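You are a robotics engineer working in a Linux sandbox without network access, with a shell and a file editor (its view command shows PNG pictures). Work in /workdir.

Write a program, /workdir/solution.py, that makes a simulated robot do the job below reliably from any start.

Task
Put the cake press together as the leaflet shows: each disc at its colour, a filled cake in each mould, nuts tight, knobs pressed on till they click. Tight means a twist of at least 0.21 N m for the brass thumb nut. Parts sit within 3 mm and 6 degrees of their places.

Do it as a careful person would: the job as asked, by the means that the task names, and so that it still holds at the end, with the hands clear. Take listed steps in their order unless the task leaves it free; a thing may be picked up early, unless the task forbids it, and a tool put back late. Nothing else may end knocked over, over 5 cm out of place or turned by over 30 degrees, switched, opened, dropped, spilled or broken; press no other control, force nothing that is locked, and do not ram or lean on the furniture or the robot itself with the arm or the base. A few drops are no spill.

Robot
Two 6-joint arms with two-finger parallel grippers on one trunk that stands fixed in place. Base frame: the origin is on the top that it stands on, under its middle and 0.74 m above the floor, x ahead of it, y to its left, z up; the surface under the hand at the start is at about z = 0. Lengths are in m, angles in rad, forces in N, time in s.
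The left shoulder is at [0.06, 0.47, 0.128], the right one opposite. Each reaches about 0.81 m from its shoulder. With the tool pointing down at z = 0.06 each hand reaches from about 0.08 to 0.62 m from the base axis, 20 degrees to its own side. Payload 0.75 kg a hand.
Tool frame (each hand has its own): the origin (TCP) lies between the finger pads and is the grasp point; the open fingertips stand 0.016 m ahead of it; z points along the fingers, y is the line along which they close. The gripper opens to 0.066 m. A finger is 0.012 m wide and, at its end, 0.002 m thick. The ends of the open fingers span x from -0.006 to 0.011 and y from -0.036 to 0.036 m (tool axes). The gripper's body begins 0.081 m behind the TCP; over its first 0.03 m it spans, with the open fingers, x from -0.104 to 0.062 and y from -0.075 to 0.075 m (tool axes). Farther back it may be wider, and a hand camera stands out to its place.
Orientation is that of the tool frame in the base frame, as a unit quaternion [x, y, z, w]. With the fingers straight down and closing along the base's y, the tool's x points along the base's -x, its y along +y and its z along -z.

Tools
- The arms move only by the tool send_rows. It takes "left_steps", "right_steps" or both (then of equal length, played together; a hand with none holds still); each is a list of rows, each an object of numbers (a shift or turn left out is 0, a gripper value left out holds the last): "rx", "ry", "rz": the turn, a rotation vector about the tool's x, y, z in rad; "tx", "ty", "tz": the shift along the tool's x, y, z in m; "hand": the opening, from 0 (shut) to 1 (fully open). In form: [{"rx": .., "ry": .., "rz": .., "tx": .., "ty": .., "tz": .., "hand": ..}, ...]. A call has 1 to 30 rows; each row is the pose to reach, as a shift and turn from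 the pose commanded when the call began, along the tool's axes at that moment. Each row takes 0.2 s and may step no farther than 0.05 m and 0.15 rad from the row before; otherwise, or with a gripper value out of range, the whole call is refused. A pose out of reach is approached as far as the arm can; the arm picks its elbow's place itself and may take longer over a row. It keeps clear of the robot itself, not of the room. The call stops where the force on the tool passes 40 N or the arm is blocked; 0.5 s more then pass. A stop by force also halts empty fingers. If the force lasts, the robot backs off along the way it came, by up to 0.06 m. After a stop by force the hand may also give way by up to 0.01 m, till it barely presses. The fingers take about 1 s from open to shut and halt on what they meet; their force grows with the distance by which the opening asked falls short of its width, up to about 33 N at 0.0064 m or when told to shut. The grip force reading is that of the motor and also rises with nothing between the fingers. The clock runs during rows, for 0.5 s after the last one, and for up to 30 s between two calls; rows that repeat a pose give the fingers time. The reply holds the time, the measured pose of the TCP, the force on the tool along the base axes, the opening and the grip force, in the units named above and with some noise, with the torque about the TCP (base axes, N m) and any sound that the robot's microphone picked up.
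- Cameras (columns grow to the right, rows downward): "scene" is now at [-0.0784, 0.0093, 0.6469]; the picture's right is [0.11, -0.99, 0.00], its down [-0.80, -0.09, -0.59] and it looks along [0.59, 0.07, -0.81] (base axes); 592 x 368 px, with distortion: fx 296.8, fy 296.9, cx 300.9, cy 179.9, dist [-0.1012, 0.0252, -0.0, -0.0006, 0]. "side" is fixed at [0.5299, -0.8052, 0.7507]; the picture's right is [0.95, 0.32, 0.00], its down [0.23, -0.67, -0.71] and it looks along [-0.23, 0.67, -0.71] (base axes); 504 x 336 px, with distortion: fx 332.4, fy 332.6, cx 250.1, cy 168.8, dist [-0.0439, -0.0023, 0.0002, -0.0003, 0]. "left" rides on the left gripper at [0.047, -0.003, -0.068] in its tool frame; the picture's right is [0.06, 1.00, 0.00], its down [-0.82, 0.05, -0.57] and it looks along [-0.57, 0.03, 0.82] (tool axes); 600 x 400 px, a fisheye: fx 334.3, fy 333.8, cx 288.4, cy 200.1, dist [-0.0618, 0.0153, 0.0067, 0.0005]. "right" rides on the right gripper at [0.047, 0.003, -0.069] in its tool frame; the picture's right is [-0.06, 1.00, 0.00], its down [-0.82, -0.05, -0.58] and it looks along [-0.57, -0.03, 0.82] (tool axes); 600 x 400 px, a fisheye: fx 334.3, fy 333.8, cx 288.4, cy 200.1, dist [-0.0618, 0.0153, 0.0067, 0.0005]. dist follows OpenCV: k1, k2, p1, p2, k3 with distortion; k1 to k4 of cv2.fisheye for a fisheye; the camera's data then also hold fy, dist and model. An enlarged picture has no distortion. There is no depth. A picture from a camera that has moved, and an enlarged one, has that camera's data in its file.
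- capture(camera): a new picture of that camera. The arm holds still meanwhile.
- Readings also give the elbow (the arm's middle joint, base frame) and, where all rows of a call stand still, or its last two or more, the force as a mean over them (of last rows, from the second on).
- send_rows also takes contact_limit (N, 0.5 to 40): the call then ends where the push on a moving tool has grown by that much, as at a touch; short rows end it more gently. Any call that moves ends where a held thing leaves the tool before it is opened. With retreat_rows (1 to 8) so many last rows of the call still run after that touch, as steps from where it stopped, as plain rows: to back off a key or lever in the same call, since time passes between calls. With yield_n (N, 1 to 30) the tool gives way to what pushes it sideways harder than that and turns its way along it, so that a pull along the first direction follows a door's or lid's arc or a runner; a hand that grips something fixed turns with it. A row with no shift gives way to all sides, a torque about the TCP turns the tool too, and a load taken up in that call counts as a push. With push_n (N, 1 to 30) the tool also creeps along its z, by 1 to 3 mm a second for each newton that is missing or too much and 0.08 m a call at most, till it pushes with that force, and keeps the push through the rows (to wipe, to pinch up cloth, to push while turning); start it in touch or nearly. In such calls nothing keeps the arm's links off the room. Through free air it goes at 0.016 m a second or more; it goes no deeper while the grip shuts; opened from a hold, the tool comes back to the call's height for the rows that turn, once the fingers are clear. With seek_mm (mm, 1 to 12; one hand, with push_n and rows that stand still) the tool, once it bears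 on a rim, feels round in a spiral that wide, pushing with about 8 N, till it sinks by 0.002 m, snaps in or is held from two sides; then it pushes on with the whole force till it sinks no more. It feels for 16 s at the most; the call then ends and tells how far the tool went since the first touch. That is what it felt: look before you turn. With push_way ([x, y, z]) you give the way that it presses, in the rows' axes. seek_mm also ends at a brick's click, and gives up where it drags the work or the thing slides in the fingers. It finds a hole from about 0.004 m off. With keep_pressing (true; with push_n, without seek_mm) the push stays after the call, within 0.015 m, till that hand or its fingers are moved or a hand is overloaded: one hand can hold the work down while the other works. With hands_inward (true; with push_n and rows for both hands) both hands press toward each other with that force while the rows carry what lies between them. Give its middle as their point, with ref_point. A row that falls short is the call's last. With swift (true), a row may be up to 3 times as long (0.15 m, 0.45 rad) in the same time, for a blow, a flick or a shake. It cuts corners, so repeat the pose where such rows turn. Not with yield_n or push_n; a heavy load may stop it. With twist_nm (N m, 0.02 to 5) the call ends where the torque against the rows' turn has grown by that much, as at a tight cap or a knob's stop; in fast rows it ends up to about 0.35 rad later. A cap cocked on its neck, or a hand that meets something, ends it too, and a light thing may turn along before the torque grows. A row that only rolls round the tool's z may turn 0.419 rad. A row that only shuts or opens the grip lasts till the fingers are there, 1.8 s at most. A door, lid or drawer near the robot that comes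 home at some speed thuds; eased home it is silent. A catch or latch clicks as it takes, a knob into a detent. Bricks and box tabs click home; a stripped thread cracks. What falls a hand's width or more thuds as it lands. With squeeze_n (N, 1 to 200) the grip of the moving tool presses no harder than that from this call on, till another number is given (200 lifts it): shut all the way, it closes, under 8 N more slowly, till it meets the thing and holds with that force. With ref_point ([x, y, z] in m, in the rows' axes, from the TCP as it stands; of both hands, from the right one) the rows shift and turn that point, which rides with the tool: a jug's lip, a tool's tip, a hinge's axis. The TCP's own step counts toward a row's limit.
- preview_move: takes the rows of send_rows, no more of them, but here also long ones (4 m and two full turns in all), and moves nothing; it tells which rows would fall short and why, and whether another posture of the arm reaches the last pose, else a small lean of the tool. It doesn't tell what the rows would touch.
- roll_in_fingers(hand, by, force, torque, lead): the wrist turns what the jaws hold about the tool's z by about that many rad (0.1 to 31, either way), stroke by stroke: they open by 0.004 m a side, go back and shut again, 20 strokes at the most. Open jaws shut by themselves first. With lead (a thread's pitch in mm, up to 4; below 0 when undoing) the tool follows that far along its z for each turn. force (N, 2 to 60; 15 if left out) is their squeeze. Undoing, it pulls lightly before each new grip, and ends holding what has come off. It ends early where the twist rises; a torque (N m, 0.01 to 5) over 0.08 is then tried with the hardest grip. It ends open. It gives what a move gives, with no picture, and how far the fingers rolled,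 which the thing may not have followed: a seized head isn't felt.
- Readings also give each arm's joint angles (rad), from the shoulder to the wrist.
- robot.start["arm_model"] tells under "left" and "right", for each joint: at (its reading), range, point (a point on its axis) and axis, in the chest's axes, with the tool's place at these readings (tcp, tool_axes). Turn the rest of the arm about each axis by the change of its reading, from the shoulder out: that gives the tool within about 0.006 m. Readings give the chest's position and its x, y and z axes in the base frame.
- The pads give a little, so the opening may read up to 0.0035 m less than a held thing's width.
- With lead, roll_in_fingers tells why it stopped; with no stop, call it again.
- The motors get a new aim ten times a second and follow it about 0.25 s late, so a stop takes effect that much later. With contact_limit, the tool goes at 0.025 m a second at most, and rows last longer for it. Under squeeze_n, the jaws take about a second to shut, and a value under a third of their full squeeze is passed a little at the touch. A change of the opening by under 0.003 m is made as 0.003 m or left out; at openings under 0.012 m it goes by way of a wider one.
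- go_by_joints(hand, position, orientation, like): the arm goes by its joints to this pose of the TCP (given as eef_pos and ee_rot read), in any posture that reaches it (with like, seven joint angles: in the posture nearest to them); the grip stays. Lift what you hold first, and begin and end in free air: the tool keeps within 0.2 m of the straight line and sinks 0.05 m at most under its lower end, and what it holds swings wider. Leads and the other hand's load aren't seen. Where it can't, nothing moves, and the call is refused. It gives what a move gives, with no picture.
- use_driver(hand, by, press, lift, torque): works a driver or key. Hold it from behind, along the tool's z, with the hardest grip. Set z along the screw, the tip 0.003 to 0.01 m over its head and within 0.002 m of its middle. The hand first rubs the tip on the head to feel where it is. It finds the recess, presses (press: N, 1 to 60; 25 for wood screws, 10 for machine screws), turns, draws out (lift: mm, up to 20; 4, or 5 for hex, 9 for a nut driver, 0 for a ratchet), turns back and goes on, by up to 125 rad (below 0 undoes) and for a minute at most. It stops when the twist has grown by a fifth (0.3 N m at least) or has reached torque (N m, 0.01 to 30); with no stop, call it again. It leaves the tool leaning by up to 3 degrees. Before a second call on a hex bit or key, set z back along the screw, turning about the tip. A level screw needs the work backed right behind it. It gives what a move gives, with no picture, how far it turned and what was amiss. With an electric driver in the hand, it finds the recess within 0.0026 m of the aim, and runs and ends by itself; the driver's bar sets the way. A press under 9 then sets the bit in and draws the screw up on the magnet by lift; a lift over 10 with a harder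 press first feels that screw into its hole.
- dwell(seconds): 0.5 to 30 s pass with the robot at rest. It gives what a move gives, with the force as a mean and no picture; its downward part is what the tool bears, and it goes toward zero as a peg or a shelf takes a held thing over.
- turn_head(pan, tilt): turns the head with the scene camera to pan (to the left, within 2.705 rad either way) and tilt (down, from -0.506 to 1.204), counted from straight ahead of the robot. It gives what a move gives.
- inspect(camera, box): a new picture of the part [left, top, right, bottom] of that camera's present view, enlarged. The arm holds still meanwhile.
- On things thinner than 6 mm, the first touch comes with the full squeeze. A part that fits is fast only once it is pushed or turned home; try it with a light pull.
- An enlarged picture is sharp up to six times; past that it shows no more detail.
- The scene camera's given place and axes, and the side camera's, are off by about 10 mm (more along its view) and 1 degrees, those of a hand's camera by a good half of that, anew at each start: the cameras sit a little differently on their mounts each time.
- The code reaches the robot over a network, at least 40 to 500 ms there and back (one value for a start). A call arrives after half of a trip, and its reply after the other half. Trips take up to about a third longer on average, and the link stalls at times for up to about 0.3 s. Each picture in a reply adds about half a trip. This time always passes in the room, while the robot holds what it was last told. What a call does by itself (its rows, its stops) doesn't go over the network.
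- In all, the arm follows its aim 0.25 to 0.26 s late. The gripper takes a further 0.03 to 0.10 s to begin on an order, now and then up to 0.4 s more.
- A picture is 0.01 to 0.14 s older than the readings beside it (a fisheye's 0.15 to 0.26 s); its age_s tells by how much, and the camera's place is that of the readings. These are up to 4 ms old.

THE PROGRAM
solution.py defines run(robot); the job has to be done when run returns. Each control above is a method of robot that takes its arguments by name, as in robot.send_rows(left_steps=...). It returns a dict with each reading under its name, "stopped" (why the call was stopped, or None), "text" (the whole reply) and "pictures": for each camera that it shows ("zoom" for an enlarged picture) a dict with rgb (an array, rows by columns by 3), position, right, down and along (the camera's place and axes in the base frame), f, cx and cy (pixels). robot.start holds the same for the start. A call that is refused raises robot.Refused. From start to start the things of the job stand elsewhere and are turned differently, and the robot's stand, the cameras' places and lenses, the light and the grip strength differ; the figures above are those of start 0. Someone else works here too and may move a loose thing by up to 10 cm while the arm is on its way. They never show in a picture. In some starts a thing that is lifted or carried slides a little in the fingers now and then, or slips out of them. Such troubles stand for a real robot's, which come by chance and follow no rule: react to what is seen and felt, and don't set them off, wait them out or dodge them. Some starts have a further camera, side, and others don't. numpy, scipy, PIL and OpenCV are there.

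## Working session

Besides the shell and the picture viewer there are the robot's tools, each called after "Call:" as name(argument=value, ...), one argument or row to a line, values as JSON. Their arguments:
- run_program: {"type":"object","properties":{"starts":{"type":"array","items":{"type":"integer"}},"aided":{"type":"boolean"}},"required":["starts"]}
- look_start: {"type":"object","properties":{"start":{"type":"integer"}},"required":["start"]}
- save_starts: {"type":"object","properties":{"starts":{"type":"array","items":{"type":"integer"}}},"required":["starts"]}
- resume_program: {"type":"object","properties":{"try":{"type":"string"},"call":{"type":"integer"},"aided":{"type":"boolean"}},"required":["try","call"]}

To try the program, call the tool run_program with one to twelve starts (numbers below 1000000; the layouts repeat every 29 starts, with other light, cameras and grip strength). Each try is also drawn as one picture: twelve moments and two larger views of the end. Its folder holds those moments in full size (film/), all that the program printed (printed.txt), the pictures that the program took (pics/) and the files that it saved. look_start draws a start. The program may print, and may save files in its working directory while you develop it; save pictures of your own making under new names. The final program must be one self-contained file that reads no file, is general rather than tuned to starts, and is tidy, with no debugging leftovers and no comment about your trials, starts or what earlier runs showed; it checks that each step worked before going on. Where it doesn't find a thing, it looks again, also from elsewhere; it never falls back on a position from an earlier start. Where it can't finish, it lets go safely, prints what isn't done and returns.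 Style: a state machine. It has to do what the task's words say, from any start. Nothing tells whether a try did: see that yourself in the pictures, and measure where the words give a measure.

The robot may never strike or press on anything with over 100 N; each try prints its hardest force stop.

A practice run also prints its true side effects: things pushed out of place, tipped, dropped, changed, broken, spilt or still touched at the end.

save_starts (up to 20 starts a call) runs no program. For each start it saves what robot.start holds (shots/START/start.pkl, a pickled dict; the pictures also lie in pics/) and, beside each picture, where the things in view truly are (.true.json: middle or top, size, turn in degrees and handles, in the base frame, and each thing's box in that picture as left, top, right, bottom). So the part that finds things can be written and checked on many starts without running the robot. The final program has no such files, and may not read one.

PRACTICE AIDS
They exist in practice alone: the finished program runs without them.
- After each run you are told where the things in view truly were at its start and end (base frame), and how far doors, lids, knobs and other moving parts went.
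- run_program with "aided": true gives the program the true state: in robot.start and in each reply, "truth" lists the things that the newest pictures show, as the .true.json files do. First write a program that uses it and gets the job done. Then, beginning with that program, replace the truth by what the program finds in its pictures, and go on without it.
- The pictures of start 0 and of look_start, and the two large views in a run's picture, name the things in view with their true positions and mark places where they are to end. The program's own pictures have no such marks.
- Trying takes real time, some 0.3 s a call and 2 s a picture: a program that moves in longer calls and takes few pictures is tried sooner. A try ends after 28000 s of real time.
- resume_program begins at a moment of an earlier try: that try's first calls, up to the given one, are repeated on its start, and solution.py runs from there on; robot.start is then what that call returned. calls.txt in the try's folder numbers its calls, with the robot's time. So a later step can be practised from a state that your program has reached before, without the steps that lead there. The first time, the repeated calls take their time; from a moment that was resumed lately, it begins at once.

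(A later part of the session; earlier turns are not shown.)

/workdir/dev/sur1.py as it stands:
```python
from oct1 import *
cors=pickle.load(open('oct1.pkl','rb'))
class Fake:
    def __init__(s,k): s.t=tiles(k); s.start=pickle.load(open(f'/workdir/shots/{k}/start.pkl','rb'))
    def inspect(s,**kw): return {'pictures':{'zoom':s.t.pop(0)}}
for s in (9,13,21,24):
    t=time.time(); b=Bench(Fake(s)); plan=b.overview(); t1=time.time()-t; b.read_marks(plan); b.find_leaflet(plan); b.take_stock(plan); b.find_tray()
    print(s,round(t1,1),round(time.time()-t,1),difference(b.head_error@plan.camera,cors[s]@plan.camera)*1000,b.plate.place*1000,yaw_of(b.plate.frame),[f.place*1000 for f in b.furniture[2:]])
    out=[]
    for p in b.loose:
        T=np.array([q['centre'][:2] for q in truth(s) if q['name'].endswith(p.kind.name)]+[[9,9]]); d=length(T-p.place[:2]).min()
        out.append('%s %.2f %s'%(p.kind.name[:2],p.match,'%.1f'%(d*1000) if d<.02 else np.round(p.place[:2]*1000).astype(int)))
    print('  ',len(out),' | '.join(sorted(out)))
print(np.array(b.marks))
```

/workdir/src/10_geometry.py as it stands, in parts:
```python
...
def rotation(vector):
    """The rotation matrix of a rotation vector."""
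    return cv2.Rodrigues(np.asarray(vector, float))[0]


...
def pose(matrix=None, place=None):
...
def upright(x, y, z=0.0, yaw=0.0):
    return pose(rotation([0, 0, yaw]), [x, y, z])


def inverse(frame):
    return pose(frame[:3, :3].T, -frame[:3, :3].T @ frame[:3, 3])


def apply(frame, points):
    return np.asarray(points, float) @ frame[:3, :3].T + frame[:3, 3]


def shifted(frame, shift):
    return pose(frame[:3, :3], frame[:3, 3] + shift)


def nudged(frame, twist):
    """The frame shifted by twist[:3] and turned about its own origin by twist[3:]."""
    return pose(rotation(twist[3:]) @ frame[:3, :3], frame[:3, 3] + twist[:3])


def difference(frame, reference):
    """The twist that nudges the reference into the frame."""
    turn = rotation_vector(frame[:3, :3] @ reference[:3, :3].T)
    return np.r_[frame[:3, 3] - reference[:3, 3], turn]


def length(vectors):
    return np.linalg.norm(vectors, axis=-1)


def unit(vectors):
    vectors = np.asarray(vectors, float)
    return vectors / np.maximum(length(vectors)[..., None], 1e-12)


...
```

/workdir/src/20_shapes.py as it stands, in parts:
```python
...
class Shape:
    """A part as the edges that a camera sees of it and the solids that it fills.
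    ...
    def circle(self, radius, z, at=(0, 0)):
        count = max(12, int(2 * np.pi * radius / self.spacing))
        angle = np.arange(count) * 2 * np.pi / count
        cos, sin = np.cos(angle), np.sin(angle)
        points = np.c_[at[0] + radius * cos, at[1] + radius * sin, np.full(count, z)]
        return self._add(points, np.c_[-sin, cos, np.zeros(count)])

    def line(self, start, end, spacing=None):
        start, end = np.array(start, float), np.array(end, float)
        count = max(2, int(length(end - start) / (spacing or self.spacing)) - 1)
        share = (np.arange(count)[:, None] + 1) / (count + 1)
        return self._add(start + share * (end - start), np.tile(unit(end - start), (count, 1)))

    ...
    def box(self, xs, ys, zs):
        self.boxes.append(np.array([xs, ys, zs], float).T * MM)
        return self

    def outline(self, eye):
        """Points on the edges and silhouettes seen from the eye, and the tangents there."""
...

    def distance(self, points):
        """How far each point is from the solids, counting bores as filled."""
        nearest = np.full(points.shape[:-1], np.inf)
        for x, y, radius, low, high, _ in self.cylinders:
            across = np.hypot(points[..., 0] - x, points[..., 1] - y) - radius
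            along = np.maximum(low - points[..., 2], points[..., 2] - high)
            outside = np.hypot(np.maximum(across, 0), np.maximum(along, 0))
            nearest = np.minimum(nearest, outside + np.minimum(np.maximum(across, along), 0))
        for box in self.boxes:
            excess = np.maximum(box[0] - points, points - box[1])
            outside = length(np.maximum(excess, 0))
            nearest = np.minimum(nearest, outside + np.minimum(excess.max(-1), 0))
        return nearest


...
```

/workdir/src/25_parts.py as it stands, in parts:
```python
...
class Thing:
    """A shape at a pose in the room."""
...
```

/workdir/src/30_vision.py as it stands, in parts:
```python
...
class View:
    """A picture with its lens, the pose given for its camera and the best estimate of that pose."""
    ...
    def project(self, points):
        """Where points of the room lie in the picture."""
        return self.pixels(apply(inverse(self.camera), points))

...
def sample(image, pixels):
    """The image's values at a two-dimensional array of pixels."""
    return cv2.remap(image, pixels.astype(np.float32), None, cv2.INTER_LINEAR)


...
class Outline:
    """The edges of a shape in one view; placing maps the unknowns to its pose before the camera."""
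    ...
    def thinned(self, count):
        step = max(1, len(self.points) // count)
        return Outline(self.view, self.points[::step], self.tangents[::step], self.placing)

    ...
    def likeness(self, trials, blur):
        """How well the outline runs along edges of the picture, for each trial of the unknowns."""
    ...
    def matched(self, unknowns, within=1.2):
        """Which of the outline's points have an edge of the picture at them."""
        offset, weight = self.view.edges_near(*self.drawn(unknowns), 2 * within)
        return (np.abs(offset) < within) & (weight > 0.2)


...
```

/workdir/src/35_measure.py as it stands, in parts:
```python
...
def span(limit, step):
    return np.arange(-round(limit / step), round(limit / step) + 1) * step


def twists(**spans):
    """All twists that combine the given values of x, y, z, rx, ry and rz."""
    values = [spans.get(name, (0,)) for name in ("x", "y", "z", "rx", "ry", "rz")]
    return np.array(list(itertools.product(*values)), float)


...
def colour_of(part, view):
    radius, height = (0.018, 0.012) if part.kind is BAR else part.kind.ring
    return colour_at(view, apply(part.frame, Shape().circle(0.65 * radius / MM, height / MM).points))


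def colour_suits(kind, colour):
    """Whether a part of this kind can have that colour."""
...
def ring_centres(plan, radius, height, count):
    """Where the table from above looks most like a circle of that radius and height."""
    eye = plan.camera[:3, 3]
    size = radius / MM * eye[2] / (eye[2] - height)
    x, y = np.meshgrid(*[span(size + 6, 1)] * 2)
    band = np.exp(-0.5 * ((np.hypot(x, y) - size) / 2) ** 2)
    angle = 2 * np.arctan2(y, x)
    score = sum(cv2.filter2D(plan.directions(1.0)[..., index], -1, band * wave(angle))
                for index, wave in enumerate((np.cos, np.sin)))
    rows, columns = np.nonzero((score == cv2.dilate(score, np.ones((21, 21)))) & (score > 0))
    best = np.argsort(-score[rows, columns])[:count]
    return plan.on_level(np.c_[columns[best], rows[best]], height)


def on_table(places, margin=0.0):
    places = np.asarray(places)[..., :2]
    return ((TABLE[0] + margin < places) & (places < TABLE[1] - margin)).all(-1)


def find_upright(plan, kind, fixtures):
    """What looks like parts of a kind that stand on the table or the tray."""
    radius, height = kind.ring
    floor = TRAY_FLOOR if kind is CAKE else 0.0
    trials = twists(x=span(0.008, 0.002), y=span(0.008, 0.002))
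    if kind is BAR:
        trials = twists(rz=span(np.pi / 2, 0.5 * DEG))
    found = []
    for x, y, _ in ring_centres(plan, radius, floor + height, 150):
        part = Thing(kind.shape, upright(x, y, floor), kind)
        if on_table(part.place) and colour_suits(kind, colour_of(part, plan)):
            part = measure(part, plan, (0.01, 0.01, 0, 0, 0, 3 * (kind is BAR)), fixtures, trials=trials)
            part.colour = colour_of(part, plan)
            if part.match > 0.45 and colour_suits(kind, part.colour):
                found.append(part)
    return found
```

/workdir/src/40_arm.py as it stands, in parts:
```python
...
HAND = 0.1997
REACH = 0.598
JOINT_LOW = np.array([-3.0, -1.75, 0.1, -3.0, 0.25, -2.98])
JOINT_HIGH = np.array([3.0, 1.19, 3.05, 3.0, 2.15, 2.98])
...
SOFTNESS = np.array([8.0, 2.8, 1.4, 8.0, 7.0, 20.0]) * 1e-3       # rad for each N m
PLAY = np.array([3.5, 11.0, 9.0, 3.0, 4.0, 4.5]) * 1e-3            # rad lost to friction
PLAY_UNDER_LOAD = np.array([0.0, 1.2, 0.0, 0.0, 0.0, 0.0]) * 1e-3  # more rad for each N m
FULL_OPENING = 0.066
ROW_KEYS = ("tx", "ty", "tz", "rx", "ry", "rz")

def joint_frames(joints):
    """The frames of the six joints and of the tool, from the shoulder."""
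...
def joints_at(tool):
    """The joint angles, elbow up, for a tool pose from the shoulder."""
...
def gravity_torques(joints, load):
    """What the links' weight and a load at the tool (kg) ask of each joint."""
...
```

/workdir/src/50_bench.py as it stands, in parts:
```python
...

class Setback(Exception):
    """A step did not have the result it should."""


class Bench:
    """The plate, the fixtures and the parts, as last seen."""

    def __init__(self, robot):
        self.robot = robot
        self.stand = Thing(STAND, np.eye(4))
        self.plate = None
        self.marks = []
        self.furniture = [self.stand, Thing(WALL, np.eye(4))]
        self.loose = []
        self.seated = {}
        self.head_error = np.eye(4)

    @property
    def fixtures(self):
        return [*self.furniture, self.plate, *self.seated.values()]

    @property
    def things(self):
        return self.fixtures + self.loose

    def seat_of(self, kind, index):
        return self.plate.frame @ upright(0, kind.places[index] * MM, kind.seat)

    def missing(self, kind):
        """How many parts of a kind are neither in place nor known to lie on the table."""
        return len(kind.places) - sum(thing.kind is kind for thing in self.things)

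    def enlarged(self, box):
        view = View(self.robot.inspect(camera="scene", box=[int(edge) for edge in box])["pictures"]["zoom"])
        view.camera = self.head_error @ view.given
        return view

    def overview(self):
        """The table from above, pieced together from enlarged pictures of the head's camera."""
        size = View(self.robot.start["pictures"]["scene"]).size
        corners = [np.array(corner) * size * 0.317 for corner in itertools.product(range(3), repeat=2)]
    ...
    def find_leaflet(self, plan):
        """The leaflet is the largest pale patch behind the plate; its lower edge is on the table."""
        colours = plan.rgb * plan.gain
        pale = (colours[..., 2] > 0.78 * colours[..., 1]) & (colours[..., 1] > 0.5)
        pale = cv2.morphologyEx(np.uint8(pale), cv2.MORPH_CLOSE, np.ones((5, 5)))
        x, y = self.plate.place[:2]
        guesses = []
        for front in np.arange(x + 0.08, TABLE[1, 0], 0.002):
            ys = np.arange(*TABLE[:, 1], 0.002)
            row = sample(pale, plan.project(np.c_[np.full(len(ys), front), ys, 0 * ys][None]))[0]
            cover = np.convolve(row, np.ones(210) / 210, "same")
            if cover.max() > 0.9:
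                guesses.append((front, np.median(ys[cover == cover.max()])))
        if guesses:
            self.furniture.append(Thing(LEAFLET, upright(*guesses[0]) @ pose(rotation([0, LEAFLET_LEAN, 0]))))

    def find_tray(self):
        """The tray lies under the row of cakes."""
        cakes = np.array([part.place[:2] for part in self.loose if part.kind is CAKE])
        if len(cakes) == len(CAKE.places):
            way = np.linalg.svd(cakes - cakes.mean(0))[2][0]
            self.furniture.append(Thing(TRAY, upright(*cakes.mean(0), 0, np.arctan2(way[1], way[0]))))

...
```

```bash
cd /workdir; python3 - <<'E'
p='/workdir/src/35_measure.py'; s=open(p).read()
s=s.replace("np.ones((21, 21))","np.ones((7, 7))").replace("floor + height, 150)","floor + height, 200)")
s=s.replace("""        if on_table(part.place) and colour_suits(kind, colour_of(part, plan)):""","""        known = any(other.match > 0.7 and other.distance(part.place + 0.006 * UP) < 0 for other in found)
        if not known and on_table(part.place) and colour_suits(kind, colour_of(part, plan)):""")
open(p,'w').write(s)
p='/workdir/src/50_bench.py'; s=open(p).read()
a=s.index("        x, y = self.plate.place[:2]\n        guesses"); b=s.index("    def find_tray")
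s=s[:a]+'''        xs, ys = np.arange(self.plate.place[0] + 0.08, TABLE[1, 0], MM), np.arange(*TABLE[:, 1], MM)
        grid = np.dstack([*np.meshgrid(xs, ys, indexing="ij"), np.zeros((len(xs), len(ys)))])
        cover = cv2.blur(sample(np.float32(pale), plan.project(grid)), (420, 1))
        rows = np.nonzero(cover.max(1) > 0.9)[0]
        if len(rows):
            middle = ys[cover[rows[0]:rows[0] + 10].sum(0).argmax()]
            frame = pose(rotation([0, LEAFLET_LEAN, 0]), [xs[rows[0]], middle, 0])
            self.furniture.append(Thing(LEAFLET, frame))

'''+s[b:]
a=s.index("class Setback"); b=s.index("class Bench"); s=s[:a]+s[b:]
open(p,'w').write(s)
p='/workdir/src/40_arm.py'; s=open(p).read()
s=s.replace("PLAY = np.array([3.5, 11.0, 9.0, 3.0, 4.0, 4.5]) * 1e-3  ","PLAY = np.array([2.2, 11.0, 7.0, 2.2, 3.0, 4.5]) * 1e-3  ")
s=s.replace("FULL_OPENING =","DROOP = np.array([0.0, 2.0, 0.0, 0.0, 0.0, 0.0]) * 1e-3             # rad beyond the softness\nFULL_OPENING =")
s+='''

class Setback(Exception):
    """A step did not have the result it should."""


def finger_edges(opening):
    """The edges of both fingers as the hand's camera sees them, in the tool's frame."""
    shape = Shape(1.0)
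    corners = np.array([(18.5, 24.8, -36), (8.3, 1.9, 15.6), (8.3, 0, 15.8), (-1.7, 0, 15.8), (-20.6, 5.3, -37)])
    for side in (-1, 1):
        finger = (corners + (0, opening / MM / 2, 0)) * (1, side, 1)
        for start, end in zip(finger, finger[1:]):
            shape.line(start, end)
    return shape


class Geometry:
    """Where an arm's tool and camera truly are for given readings, learnt from pictures.

    The errors are those of the camera's mount, the joints' zeros, their give under load
    and the shoulder's pose, six numbers each.
    """

    SPREAD = np.repeat([0.006, 0.012, 0.03, 0.03, 0.001, 0.003, 0.002, 0.003], 3)
    NOISE = np.repeat([0.0005, 0.002], 3)

    def __init__(self, shoulder, mount):
        self.shoulder, self.given_mount = shoulder, mount
        self.errors, self.expected = np.zeros(24), np.zeros(24)
        self.certainty = np.diag(1 / self.SPREAD)
        self.sightings = []

    @property
    def mount(self):
        return self.given_mount @ nudged(np.eye(4), self.errors[:6])

    @property
    def base(self):
        return nudged(self.shoulder, self.errors[18:])

    def slack(self, joints, load):
        return self.errors[6:12] + self.errors[12:18] * gravity_torques(joints, load)

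    def tool_at(self, joints, load):
        return self.base @ joint_frames(joints + self.slack(joints, load))[6]

    def readings_for(self, joints, load):
        return joints - self.slack(joints, load)

    def learn_mount(self, pictures):
        """Finds the camera's mount from pictures of the fingers, each with their opening."""
        def placing(twist):
            return inverse(self.given_mount @ nudged(np.eye(4), twist))

        shapes = [(view, finger_edges(opening)) for view, opening in pictures]
        outlines = [Outline(view, shape.points, shape.tangents, placing) for view, shape in shapes]
        shifts = span(0.014, 0.001)
        trials = twists(x=shifts, y=shifts, z=span(0.018, 0.003))
        score = sum(outline.thinned(80).likeness(trials, 3) for outline in outlines)
        twist, covariance = fit(outlines, trials[score.argmax()], self.SPREAD[:6], (8, 6, 5, 4, 3, 2, 2, 2))
        if np.mean([outline.matched(twist).mean() for outline in outlines]) < 0.5:
            raise Setback("the fingers were not found in the hand's picture")
        self.errors[:6] = self.expected[:6] = twist
        self.certainty[:6, :6] = whitening(covariance + np.diag((self.NOISE / 10) ** 2))

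    def learn(self, joints, camera, covariance):
        """Takes in one more measured pose of the camera."""
        self.sightings.append((joints, camera, whitening(covariance + np.diag(self.NOISE ** 2))))

        def misfit(errors):
            self.errors = errors
            gaps = [weight @ difference(inverse(seen) @ self.tool_at(read, 0) @ self.mount, np.eye(4))
                    for read, seen, weight in self.sightings]
            return np.concatenate(gaps + [self.certainty @ (errors - self.expected)])

        self.errors = least_squares(misfit, self.errors, x_scale=self.SPREAD, max_nfev=6).x


def whitening(covariance):
    return np.linalg.inv(np.linalg.cholesky(covariance))


class Arm:
    """One arm. Its aims allow for sag and friction; its poses and joints are the true ones."""

    def __init__(self, robot, hand):
        self.robot, self.hand = robot, hand
        self.side = np.sign(SHOULDERS[hand][1])
        self.shoulder = upright(*np.array(SHOULDERS[hand]) * MM, 0.128)
        self.held = None      # a part, with its pose in the tool's frame
        self.command = None   # the pose last commanded, from the shoulder
        self.drift = np.eye(4)
        self.read(robot.start)
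        given = View(robot.start["pictures"][hand]).given
        self.geometry = Geometry(self.shoulder, inverse(self.shoulder @ self.read_pose) @ given)

    def read(self, reply):
        matrix = Rotation.from_quat(reply[self.hand + "_ee_rot"]).as_matrix()
        self.read_pose = inverse(self.shoulder) @ pose(matrix, reply[self.hand + "_eef_pos"])
        self.readings = joints_at(self.read_pose)
        self.opening = reply[self.hand + "_gripper_width"]
        return reply

    @property
    def load(self):
        return self.held.kind.mass if self.held else 0.0

    @property
    def joints(self):
        return self.readings + self.geometry.slack(self.readings, self.load)

    @property
    def base(self):
        return self.drift @ self.geometry.base

    @property
    def tool(self):
        return self.base @ joint_frames(self.joints)[6]

    def joints_for(self, tool):
        return joints_at(inverse(self.base) @ tool)

    def aim(self, joints, sense):
        """The command that brings the joints there as they turn in the given senses."""
        readings = self.geometry.readings_for(joints, self.load)
        torques = gravity_torques(readings, self.load)
        play = PLAY + PLAY_UNDER_LOAD * np.abs(torques)
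        return joint_frames(readings - DROOP - SOFTNESS * torques + sense * play)[6]

    def relax(self):
        """Commands the arm to stay where it is without pressing on anything."""
        aim = self.aim(self.joints, 0)
        goal = self.shoulder @ aim
        self.read(self.robot.go_by_joints(hand=self.hand, position=goal[:3, 3].tolist(),
                                          orientation=Rotation.from_matrix(goal[:3, :3]).as_quat().tolist()))
        self.command = aim

    def send(self, aims, opening=None, **options):
        """Sends one row for each aim; an aim of None holds the command."""
        if self.command is None:
            self.relax()
        rows = []
        for aim in aims:
            step = np.eye(4) if aim is None else inverse(self.command) @ aim
            rows.append(dict(zip(ROW_KEYS, difference(step, np.eye(4)).tolist())))
            if opening is not None:
                rows[-1]["hand"] = float(np.clip(opening / FULL_OPENING, 0, 1))
        reply = self.read(self.robot.send_rows(**{self.hand + "_steps": rows}, **options))
        if reply["stopped"] or "push_n" in options:
            self.command = None
        elif aims[-1] is not None:
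            self.command = aims[-1]
        return reply

    def follow(self, path):
        """Moves smoothly through joint angles that lie close together."""
        path = np.vstack([self.joints, path])
        tools = [joint_frames(joints)[6] for joints in path]
        steps = np.array([difference(after, before) for before, after in zip(tools, tools[1:])])
        turns = np.abs(np.diff(path, axis=0))
        times = np.r_[0, np.cumsum(np.maximum.reduce([length(steps[:, :3]) / 0.022, length(steps[:, 3:]) / 0.075,
                                                      turns.max(1) / 0.075]) + 1e-9)]
        count = int(max(times[-1], 20 * np.sqrt(min(turns.sum(0).max(), 1)))) + 1
        if count > 28:
            half = np.searchsorted(times, times[-1] / 2)
            self.follow(path[1:half + 1])
            self.follow(path[half + 1:])
            return
        share = np.linspace(0, 1, count + 1)
        rows = np.array([np.interp(share ** 2 * (3 - 2 * share) * times[-1], times, angles) for angles in path.T]).T
        senses = np.sign(np.diff(rows, axis=0)) * (turns.sum(0) > LEAST_TURN)
        aims = [self.aim(joints, sense) for joints, sense in zip(rows[1:], senses)]
        reply = self.send(aims + [aims[-1], self.aim(rows[-1], 0)], swift=True)
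        if reply["stopped"]:
            raise Setback(f"the {self.hand} arm was stopped: {reply['stopped']}")

    def move_straight(self, goal):
        start = self.tool
        way = difference(goal, start)
        way[3:] *= np.abs(way[3:]) > 0.004
        count = int(max(length(way[:3]) / 0.01, length(way[3:]) / 0.03)) + 1
        self.follow([self.joints_for(nudged(start, way * (step + 1) / count)) for step in range(count)])

    def settle(self, goal, tolerance, tries=5):
        """Moves to the goal again and again till the tool is that close beside it."""
        for _ in range(tries):
            error = difference(goal, self.tool)
            if length(error[:2]) < tolerance and abs(error[2]) < tolerance + 0.6 * MM and length(error[3:]) < 0.012:
                return
            self.move_straight(goal)

    def open(self, opening):
        self.send([None] * 2, opening, squeeze_n=200)

    def shut(self, force):
        self.send([None] * 4, 0.0, squeeze_n=force)

    def look(self):
        """A picture from the hand, with the fingers masked."""
        view = View(self.robot.capture(camera=self.hand)["pictures"][self.hand])
        view.camera = self.tool @ self.geometry.mount
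        points = finger_edges(self.opening).points
        mask = np.zeros(view.blocked.shape, np.uint8)
        for side in (-1, 1):
            finger = points[side * points[:, 1] > 0]
            root = [(x, side * (self.opening / 2 + y), -0.055) for x in (-0.029, 0.027) for y in (0.005, 0.03)]
            pixels = view.project(apply(self.tool, np.vstack([finger, root])))
            cv2.fillConvexPoly(mask, cv2.convexHull(np.int32(pixels)), 1)
        view.blocked = cv2.dilate(mask, np.ones((11, 11))) > 0
        return view
'''
s=s.replace('ROW_KEYS =','LEAST_TURN = np.array([0.5, 0.8, 0.8, 1.2, 1.2, 2.0]) * 1e-3        # rad worth a push\nROW_KEYS =')
open(p,'w').write(s)
E
cat > src/60_plan.py <<'E'


# ---------------------------------------------------------------------------
# Planning grasps and ways
# ---------------------------------------------------------------------------

DOWNWARD = np.diag([-1.0, 1.0, -1.0])
PAD = np.array([0.002, 0.0, 0.012])   # the middle of what the fingers grip with, in the tool's frame
TIP = 0.0158
AMPLE = 0.016                         # more clearance than this is no better
HOVER = 0.025
LEANS = np.array([0, 10, -10, 20, -20, 30, -30, 40]) * DEG


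def balls_in(xs, ys, zs, radius):
    """Balls (x, y, z, radius) that fill a box given in millimetres."""
    axes = [np.linspace(low + 0.7 * radius, high - 0.7 * radius, max(2, round((high - low) / radius / 1.5)))
            for low, high in (xs, ys, zs)]
    return np.array([(*centre, radius) for centre in itertools.product(*axes)]) * MM


def finger_balls():
    """Balls on the skin of one finger, with y counted from the inner face of its tip."""
    heights = (-60, -48, -37, -15, 15)
    sides = ((-29, -27, -20.6, -12.8, -1.7), (27, 27, 18.7, 14.4, 8.3), (6, 6, 6, 4, 1), (28, 28, 26, 16, 1.5))
    balls = []
    for z in (15, 10, 4, -3, -10, -18, -27, -37, -48, -60):
        back, front, inner, outer = (np.interp(z, heights, side) for side in sides)
        for x in np.linspace(back, front, int((front - back) / 9) + 2):
            balls += [(x, y, z, 0.8) for y in np.linspace(inner, outer, int((outer - inner) / 12) + 2)]
    return np.array(balls) * MM


FINGER_BALLS = finger_balls()
HAND_BALLS = np.vstack([balls_in((-32, 31), (-75, 75), (-102, -70), 12),
                        balls_in((-118, -30), (-24, 24), (-140, -84), 14),
                        balls_in((28, 62), (-15, 15), (-100, -65), 9),
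                        np.array([(0, 0, z, 42) for z in (-130, -165, -200)]) * MM])


def part_balls(part):
    """Balls that fill a part, in the frame that its pose is given in."""
    balls = [balls_in(*(box.T / MM), 6) for box in part.shape.boxes]
    for _, _, radius, low, high, _ in part.shape.cylinders:
        for z in np.linspace(low, high, int((high - low) / 0.012) + 2):
            rim = Shape(12).circle(radius / MM, z / MM).points
            balls.append(np.c_[rim, np.zeros(len(rim))])
    balls = np.vstack(balls)
    return np.c_[apply(part.frame, balls[:, :3]), balls[:, 3]]


def gripper_balls(opening):
    finger = FINGER_BALLS + (0, opening / 2, 0, 0)
    return np.vstack([finger, finger * (1, -1, 1, 1), HAND_BALLS])


def clearances(arm, postures, balls, obstacles):
    """How far balls that ride on the tool, and the forearm, stay from the obstacles."""
    frames = arm.base @ np.array([joint_frames(joints) for joints in postures])
    tools, elbows, wrists = frames[:, 6], frames[:, None, 2, :3, 3], frames[:, None, 4, :3, 3]
    forearms = wrists + np.linspace(0.1, 1, 8)[:, None] * (elbows - wrists)
    centres = np.hstack([balls[:, :3] @ tools[:, :3, :3].transpose(0, 2, 1) + tools[:, None, :3, 3], forearms])
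    radii = np.broadcast_to(np.r_[balls[:, 3], np.full(8, 0.042)], centres.shape[:2])
    gaps = np.where(radii > 0.005, centres[..., 2] - radii, 2 * AMPLE)
    for thing in obstacles:
        local = apply(inverse(thing.frame), centres)
        low, high = thing.shape.bounds()
        near = np.maximum(low - local, local - high).max(-1) < radii + 2 * AMPLE
        gaps[near] = np.minimum(gaps[near], thing.shape.distance(local[near]) - radii[near])
    return np.minimum(gaps.min(1), 2 * AMPLE)


def within_reach(arm, tool):
    wrist = apply(inverse(arm.base) @ tool, -HAND * UP)
    if length(wrist) > REACH or length(wrist[:2]) < 0.1:
        return False
    joints = arm.joints_for(tool)
    return bool(((JOINT_LOW < joints) & (joints < JOINT_HIGH)).all())


def grip_on(kind, lean):
    """The tool's pose in the frame of a part that it holds at that lean."""
    pad = PAD * (kind is not NUT, 0, 1)
    return pose(rotation([0, -lean, 0]) @ DOWNWARD, (kind.hold + TIP - PAD[2]) * UP) @ pose(place=-pad)


@dataclass
class Stance:
    """A pose of the tool at a part, to be reached from straight above."""

    arm: Arm
    tool: np.ndarray
    rise: float
    opening: float
    cost: float

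    @property
    def above(self):
        return shifted(self.tool, self.rise * UP)


def best_stance(arm, tools, rise, openings, obstacles):
    """Of the tool's poses, the one with the most room and the least twist of the wrist, or None."""
    tools = [tool for tool in tools if within_reach(arm, tool) and within_reach(arm, shifted(tool, rise * UP))]
    if not tools:
        return None
    lifts = np.array([0, 0.15, 0.4, 1]) * rise
    postures = np.array([[arm.joints_for(shifted(tool, lift * UP)) for lift in lifts] for tool in tools])
    strain = 0.25 * np.abs(postures[:, 0, 5]) + 0.5 * np.abs(postures[:, 0, 3])
    stances = []
    for narrowing, opening in enumerate(np.minimum(openings, FULL_OPENING)):
        room = clearances(arm, postures.reshape(-1, 6), gripper_balls(opening), obstacles)
        room = room.reshape(len(tools), -1).min(1)
        costs = strain + 2 * narrowing + 12 * np.maximum(1 - room / AMPLE, 0) ** 2
        stances += [Stance(arm, tool, rise, opening, cost)
                    for tool, cost, gap in zip(tools, costs, room) if gap > 0.0015]
    return min(stances, key=lambda stance: stance.cost, default=None)


def headings(kind):
    """The turns about its axis after which a part is as it was."""
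    return [upright(0, 0, 0, angle) for angle in np.arange(0, 360, 180 if kind is BAR else 10) * DEG]


def pick_stance(arm, part, lean, bench):
    kind = part.kind
    tools = [part.frame @ heading @ grip_on(kind, lean) for heading in headings(kind)]
    rise = part.shape.bounds()[1][2] - kind.hold + HOVER
    openings = kind.width + np.array([0.014, 0.007])
    return best_stance(arm, tools, rise, openings, [thing for thing in bench.things if thing is not part])


def place_stance(arm, kind, seat, grip, obstacles):
    tools = [seat @ heading @ grip for heading in headings(kind)]
    rise = kind.entry - kind.seat + 0.012 if seat[2, 3] > 0.01 else HOVER
    return best_stance(arm, tools, rise, kind.width + np.array([0.012, 0.007]), obstacles)


@dataclass
class Transfer:
    """One trip of a part in one hand: to its seat, or to a free spot for a new grip."""

    part: Thing
    pick: Stance
    goal: np.ndarray
    final: bool
    cost: float


def best_transfer(arms, bench, part, goal, final):
    """The cheapest way to take the part to the goal in one grip, or None."""
    others = [thing for thing in bench.things if thing is not part]
    best = None
    for lean, arm in itertools.product(LEANS, arms):
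        cost = (12 if final and part.kind is not CAKE else 5) * abs(lean) * (1 + 2 * abs(lean))
        if (best and best.cost < cost) or (lean and final and part.kind is NUT):
            continue
        place = place_stance(arm, part.kind, goal, grip_on(part.kind, lean), others)
        pick = place and pick_stance(arm, part, lean, bench)
        if pick and not (best and best.cost < cost + pick.cost + place.cost):
            best = Transfer(part, pick, goal, final, cost + pick.cost + place.cost)
    return best


def free_spots(bench, part, count=6):
    """Places on the table with room round them, well within the reach of both arms."""
    spots = np.array(list(itertools.product(np.arange(0.04, 0.5, 0.01), span(0.25, 0.01), [0.005])))
    room = np.min([thing.distance(spots) for thing in bench.things if thing is not part], 0)
    stretch = np.max([length(spots[:, :2] - np.array(shoulder) * MM) for shoulder in SHOULDERS.values()], 0)
    costs = np.where(room > 0.042, np.maximum(stretch, 0.54) - 2 * np.minimum(room, 0.075), np.inf)
    chosen = []
    while len(chosen) < count and costs.min() < np.inf:
        chosen.append(spots[costs.argmin()])
        costs[length(spots - chosen[-1]) < 0.05] = np.inf
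    return [upright(x, y) for x, y, _ in chosen]


def plan_transfer(arms, bench, part, seat):
    """The first trip of the cheapest way to the seat: directly, or by way of the table."""
    best = best_transfer(arms, bench, part, seat, True)
    detour = 4.0
    if part.kind in (CAKE, BAR) or (best and best.cost < detour):
        return best
    for spot in free_spots(bench, part):
        first = best_transfer(arms, bench, part, spot, False)
        if first and not (best and best.cost < first.cost + detour):
            frame, part.frame = part.frame, spot
            second = best_transfer(arms, bench, part, seat, True)
            part.frame = frame
            if second and not (best and best.cost < first.cost + second.cost + detour):
                best = replace(first, cost=first.cost + second.cost + detour)
    return best


def climb(arm, tool, height):
    """Joint angles that raise the tool to a height, drawing it in where the reach runs out."""
    postures = []
    for z in np.linspace(0, max(height - tool[2, 3], 0), 12):
        local = inverse(arm.base) @ shifted(tool, z * UP)
        wrist = apply(local, -HAND * UP)
        excess = length(wrist[:2]) - np.sqrt(max(REACH ** 2 - wrist[2] ** 2, 0.01))
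        postures.append(joints_at(shifted(local, -max(excess, 0) * unit(wrist * (1, 1, 0)))))
    return np.array(postures)


def plan_way(arm, goal, obstacles):
    """Joint angles that take the tool up, across and down to the goal, no higher than needed."""
    start = arm.tool
    balls = gripper_balls(arm.opening)
    if arm.held:
        balls = np.vstack([balls, part_balls(arm.held)])
    ways = []
    for height in np.arange(max(start[2, 3], goal[2, 3]), 0.4, 0.015):
        up, down = climb(arm, start, height), climb(arm, goal, height)[::-1]
        across = np.linspace(up[-1], down[0], int(np.abs(down[0] - up[-1]).max() / 0.02) + 2)
        room = clearances(arm, across, balls, obstacles)
        ends = clearances(arm, np.vstack([up, down]), balls, obstacles)
        ways.append((min(room.min(), ends.min() + AMPLE), np.vstack([up, across, down])))
        if room.min() > 1.2 * AMPLE:
            break
    room, way = max(ways, key=lambda way: way[0])
    if room < 0.006:
        raise Setback(f"no clear way for the {arm.hand} arm")
    return way
E
python3 - <<'E'
p='/workdir/src/20_shapes.py'; s=open(p).read()
s=s.replace('''    def distance(self, points):''','''    def bounds(self):
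        """The lowest and the highest corner of a box round the solids."""
        corners = [corner for box in self.boxes for corner in box]
        for x, y, radius, low, high, _ in self.cylinders:
            corners += [(x - radius, y - radius, low), (x + radius, y + radius, high)]
        return np.min(corners, 0), np.max(corners, 0)

    def distance(self, points):''')
open(p,'w').write(s)
E
df -h /workdir | tail -1; cd dev; python3 sur1.py | cut -c1-170 | grep -v '^ *\['
```

```text
/dev/vda        252G  1.8G   80G   3% /
9 4.8 9.8 [ 1.17 -0.55  0.09  0.23  2.08  0.65] [299.41  14.92   0.  ] -9.727949076873732e-05 [array([523.41,  21.  ,   0.  ]), array([ 310.21, -361.46,    0.  ])]
   18 ba 0.99 0.5 | ca 0.68 0.1 | ca 0.73 1.2 | ca 0.74 1.2 | di 0.79 1.9 | di 0.82 1.0 | di 0.82 1.3 | kn 0.76 0.8 | kn 0.79 0.8 | kn 0.80 0.4 | mo 0.83 1.1 | mo 0.86 1.
13 4.7 10.3 [ 1.8   2.65  1.5  -2.58  3.94 -1.92] [299.33 -35.04   0.  ] 8.043715807366974e-05 [array([518.33, -14.  ,   0.  ]), array([ 432.95, -361.24,    0.  ])]
   18 ba 0.99 0.6 | ca 0.71 1.4 | ca 0.78 0.7 | ca 0.80 1.1 | di 0.76 1.1 | di 0.79 1.2 | di 0.83 1.6 | kn 0.77 0.6 | kn 0.78 0.7 | kn 0.79 0.5 | mo 0.80 1.5 | mo 0.84 0.
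21 4.5 9.9 [ 0.73  2.65  0.08 -2.99  2.31 -1.28] [299.26 -84.5    0.  ] 0.0011907804442765218 [array([ 526.26, -125.  ,    0.  ]), array([ 363.48, -505.33,    0.  ])]
   18 ba 0.99 1.0 | ca 0.59 1.2 | ca 0.74 0.6 | ca 0.76 0.9 | di 0.79 2.4 | di 0.84 1.1 | di 0.86 1.1 | kn 0.79 1.1 | kn 0.80 0.4 | kn 0.82 1.2 | mo 0.72 1.7 | mo 0.72 2.
24 4.7 10.1 [ 2.54 -0.85  0.86  1.2   4.44  0.31] [299.36  64.72   0.  ] -0.00022241306068498503 [array([522.36,  64.  ,   0.  ]), array([ 469.6 , -319.45,    0.  ])]
   18 ba 0.99 0.5 | ca 0.65 1.1 | ca 0.73 0.4 | ca 0.78 0.3 | di 0.74 0.3 | di 0.80 1.1 | di 0.82 1.7 | kn 0.77 1.0 | kn 0.81 0.5 | kn 0.81 0.9 | mo 0.79 1.7 | mo 0.83 1.
```

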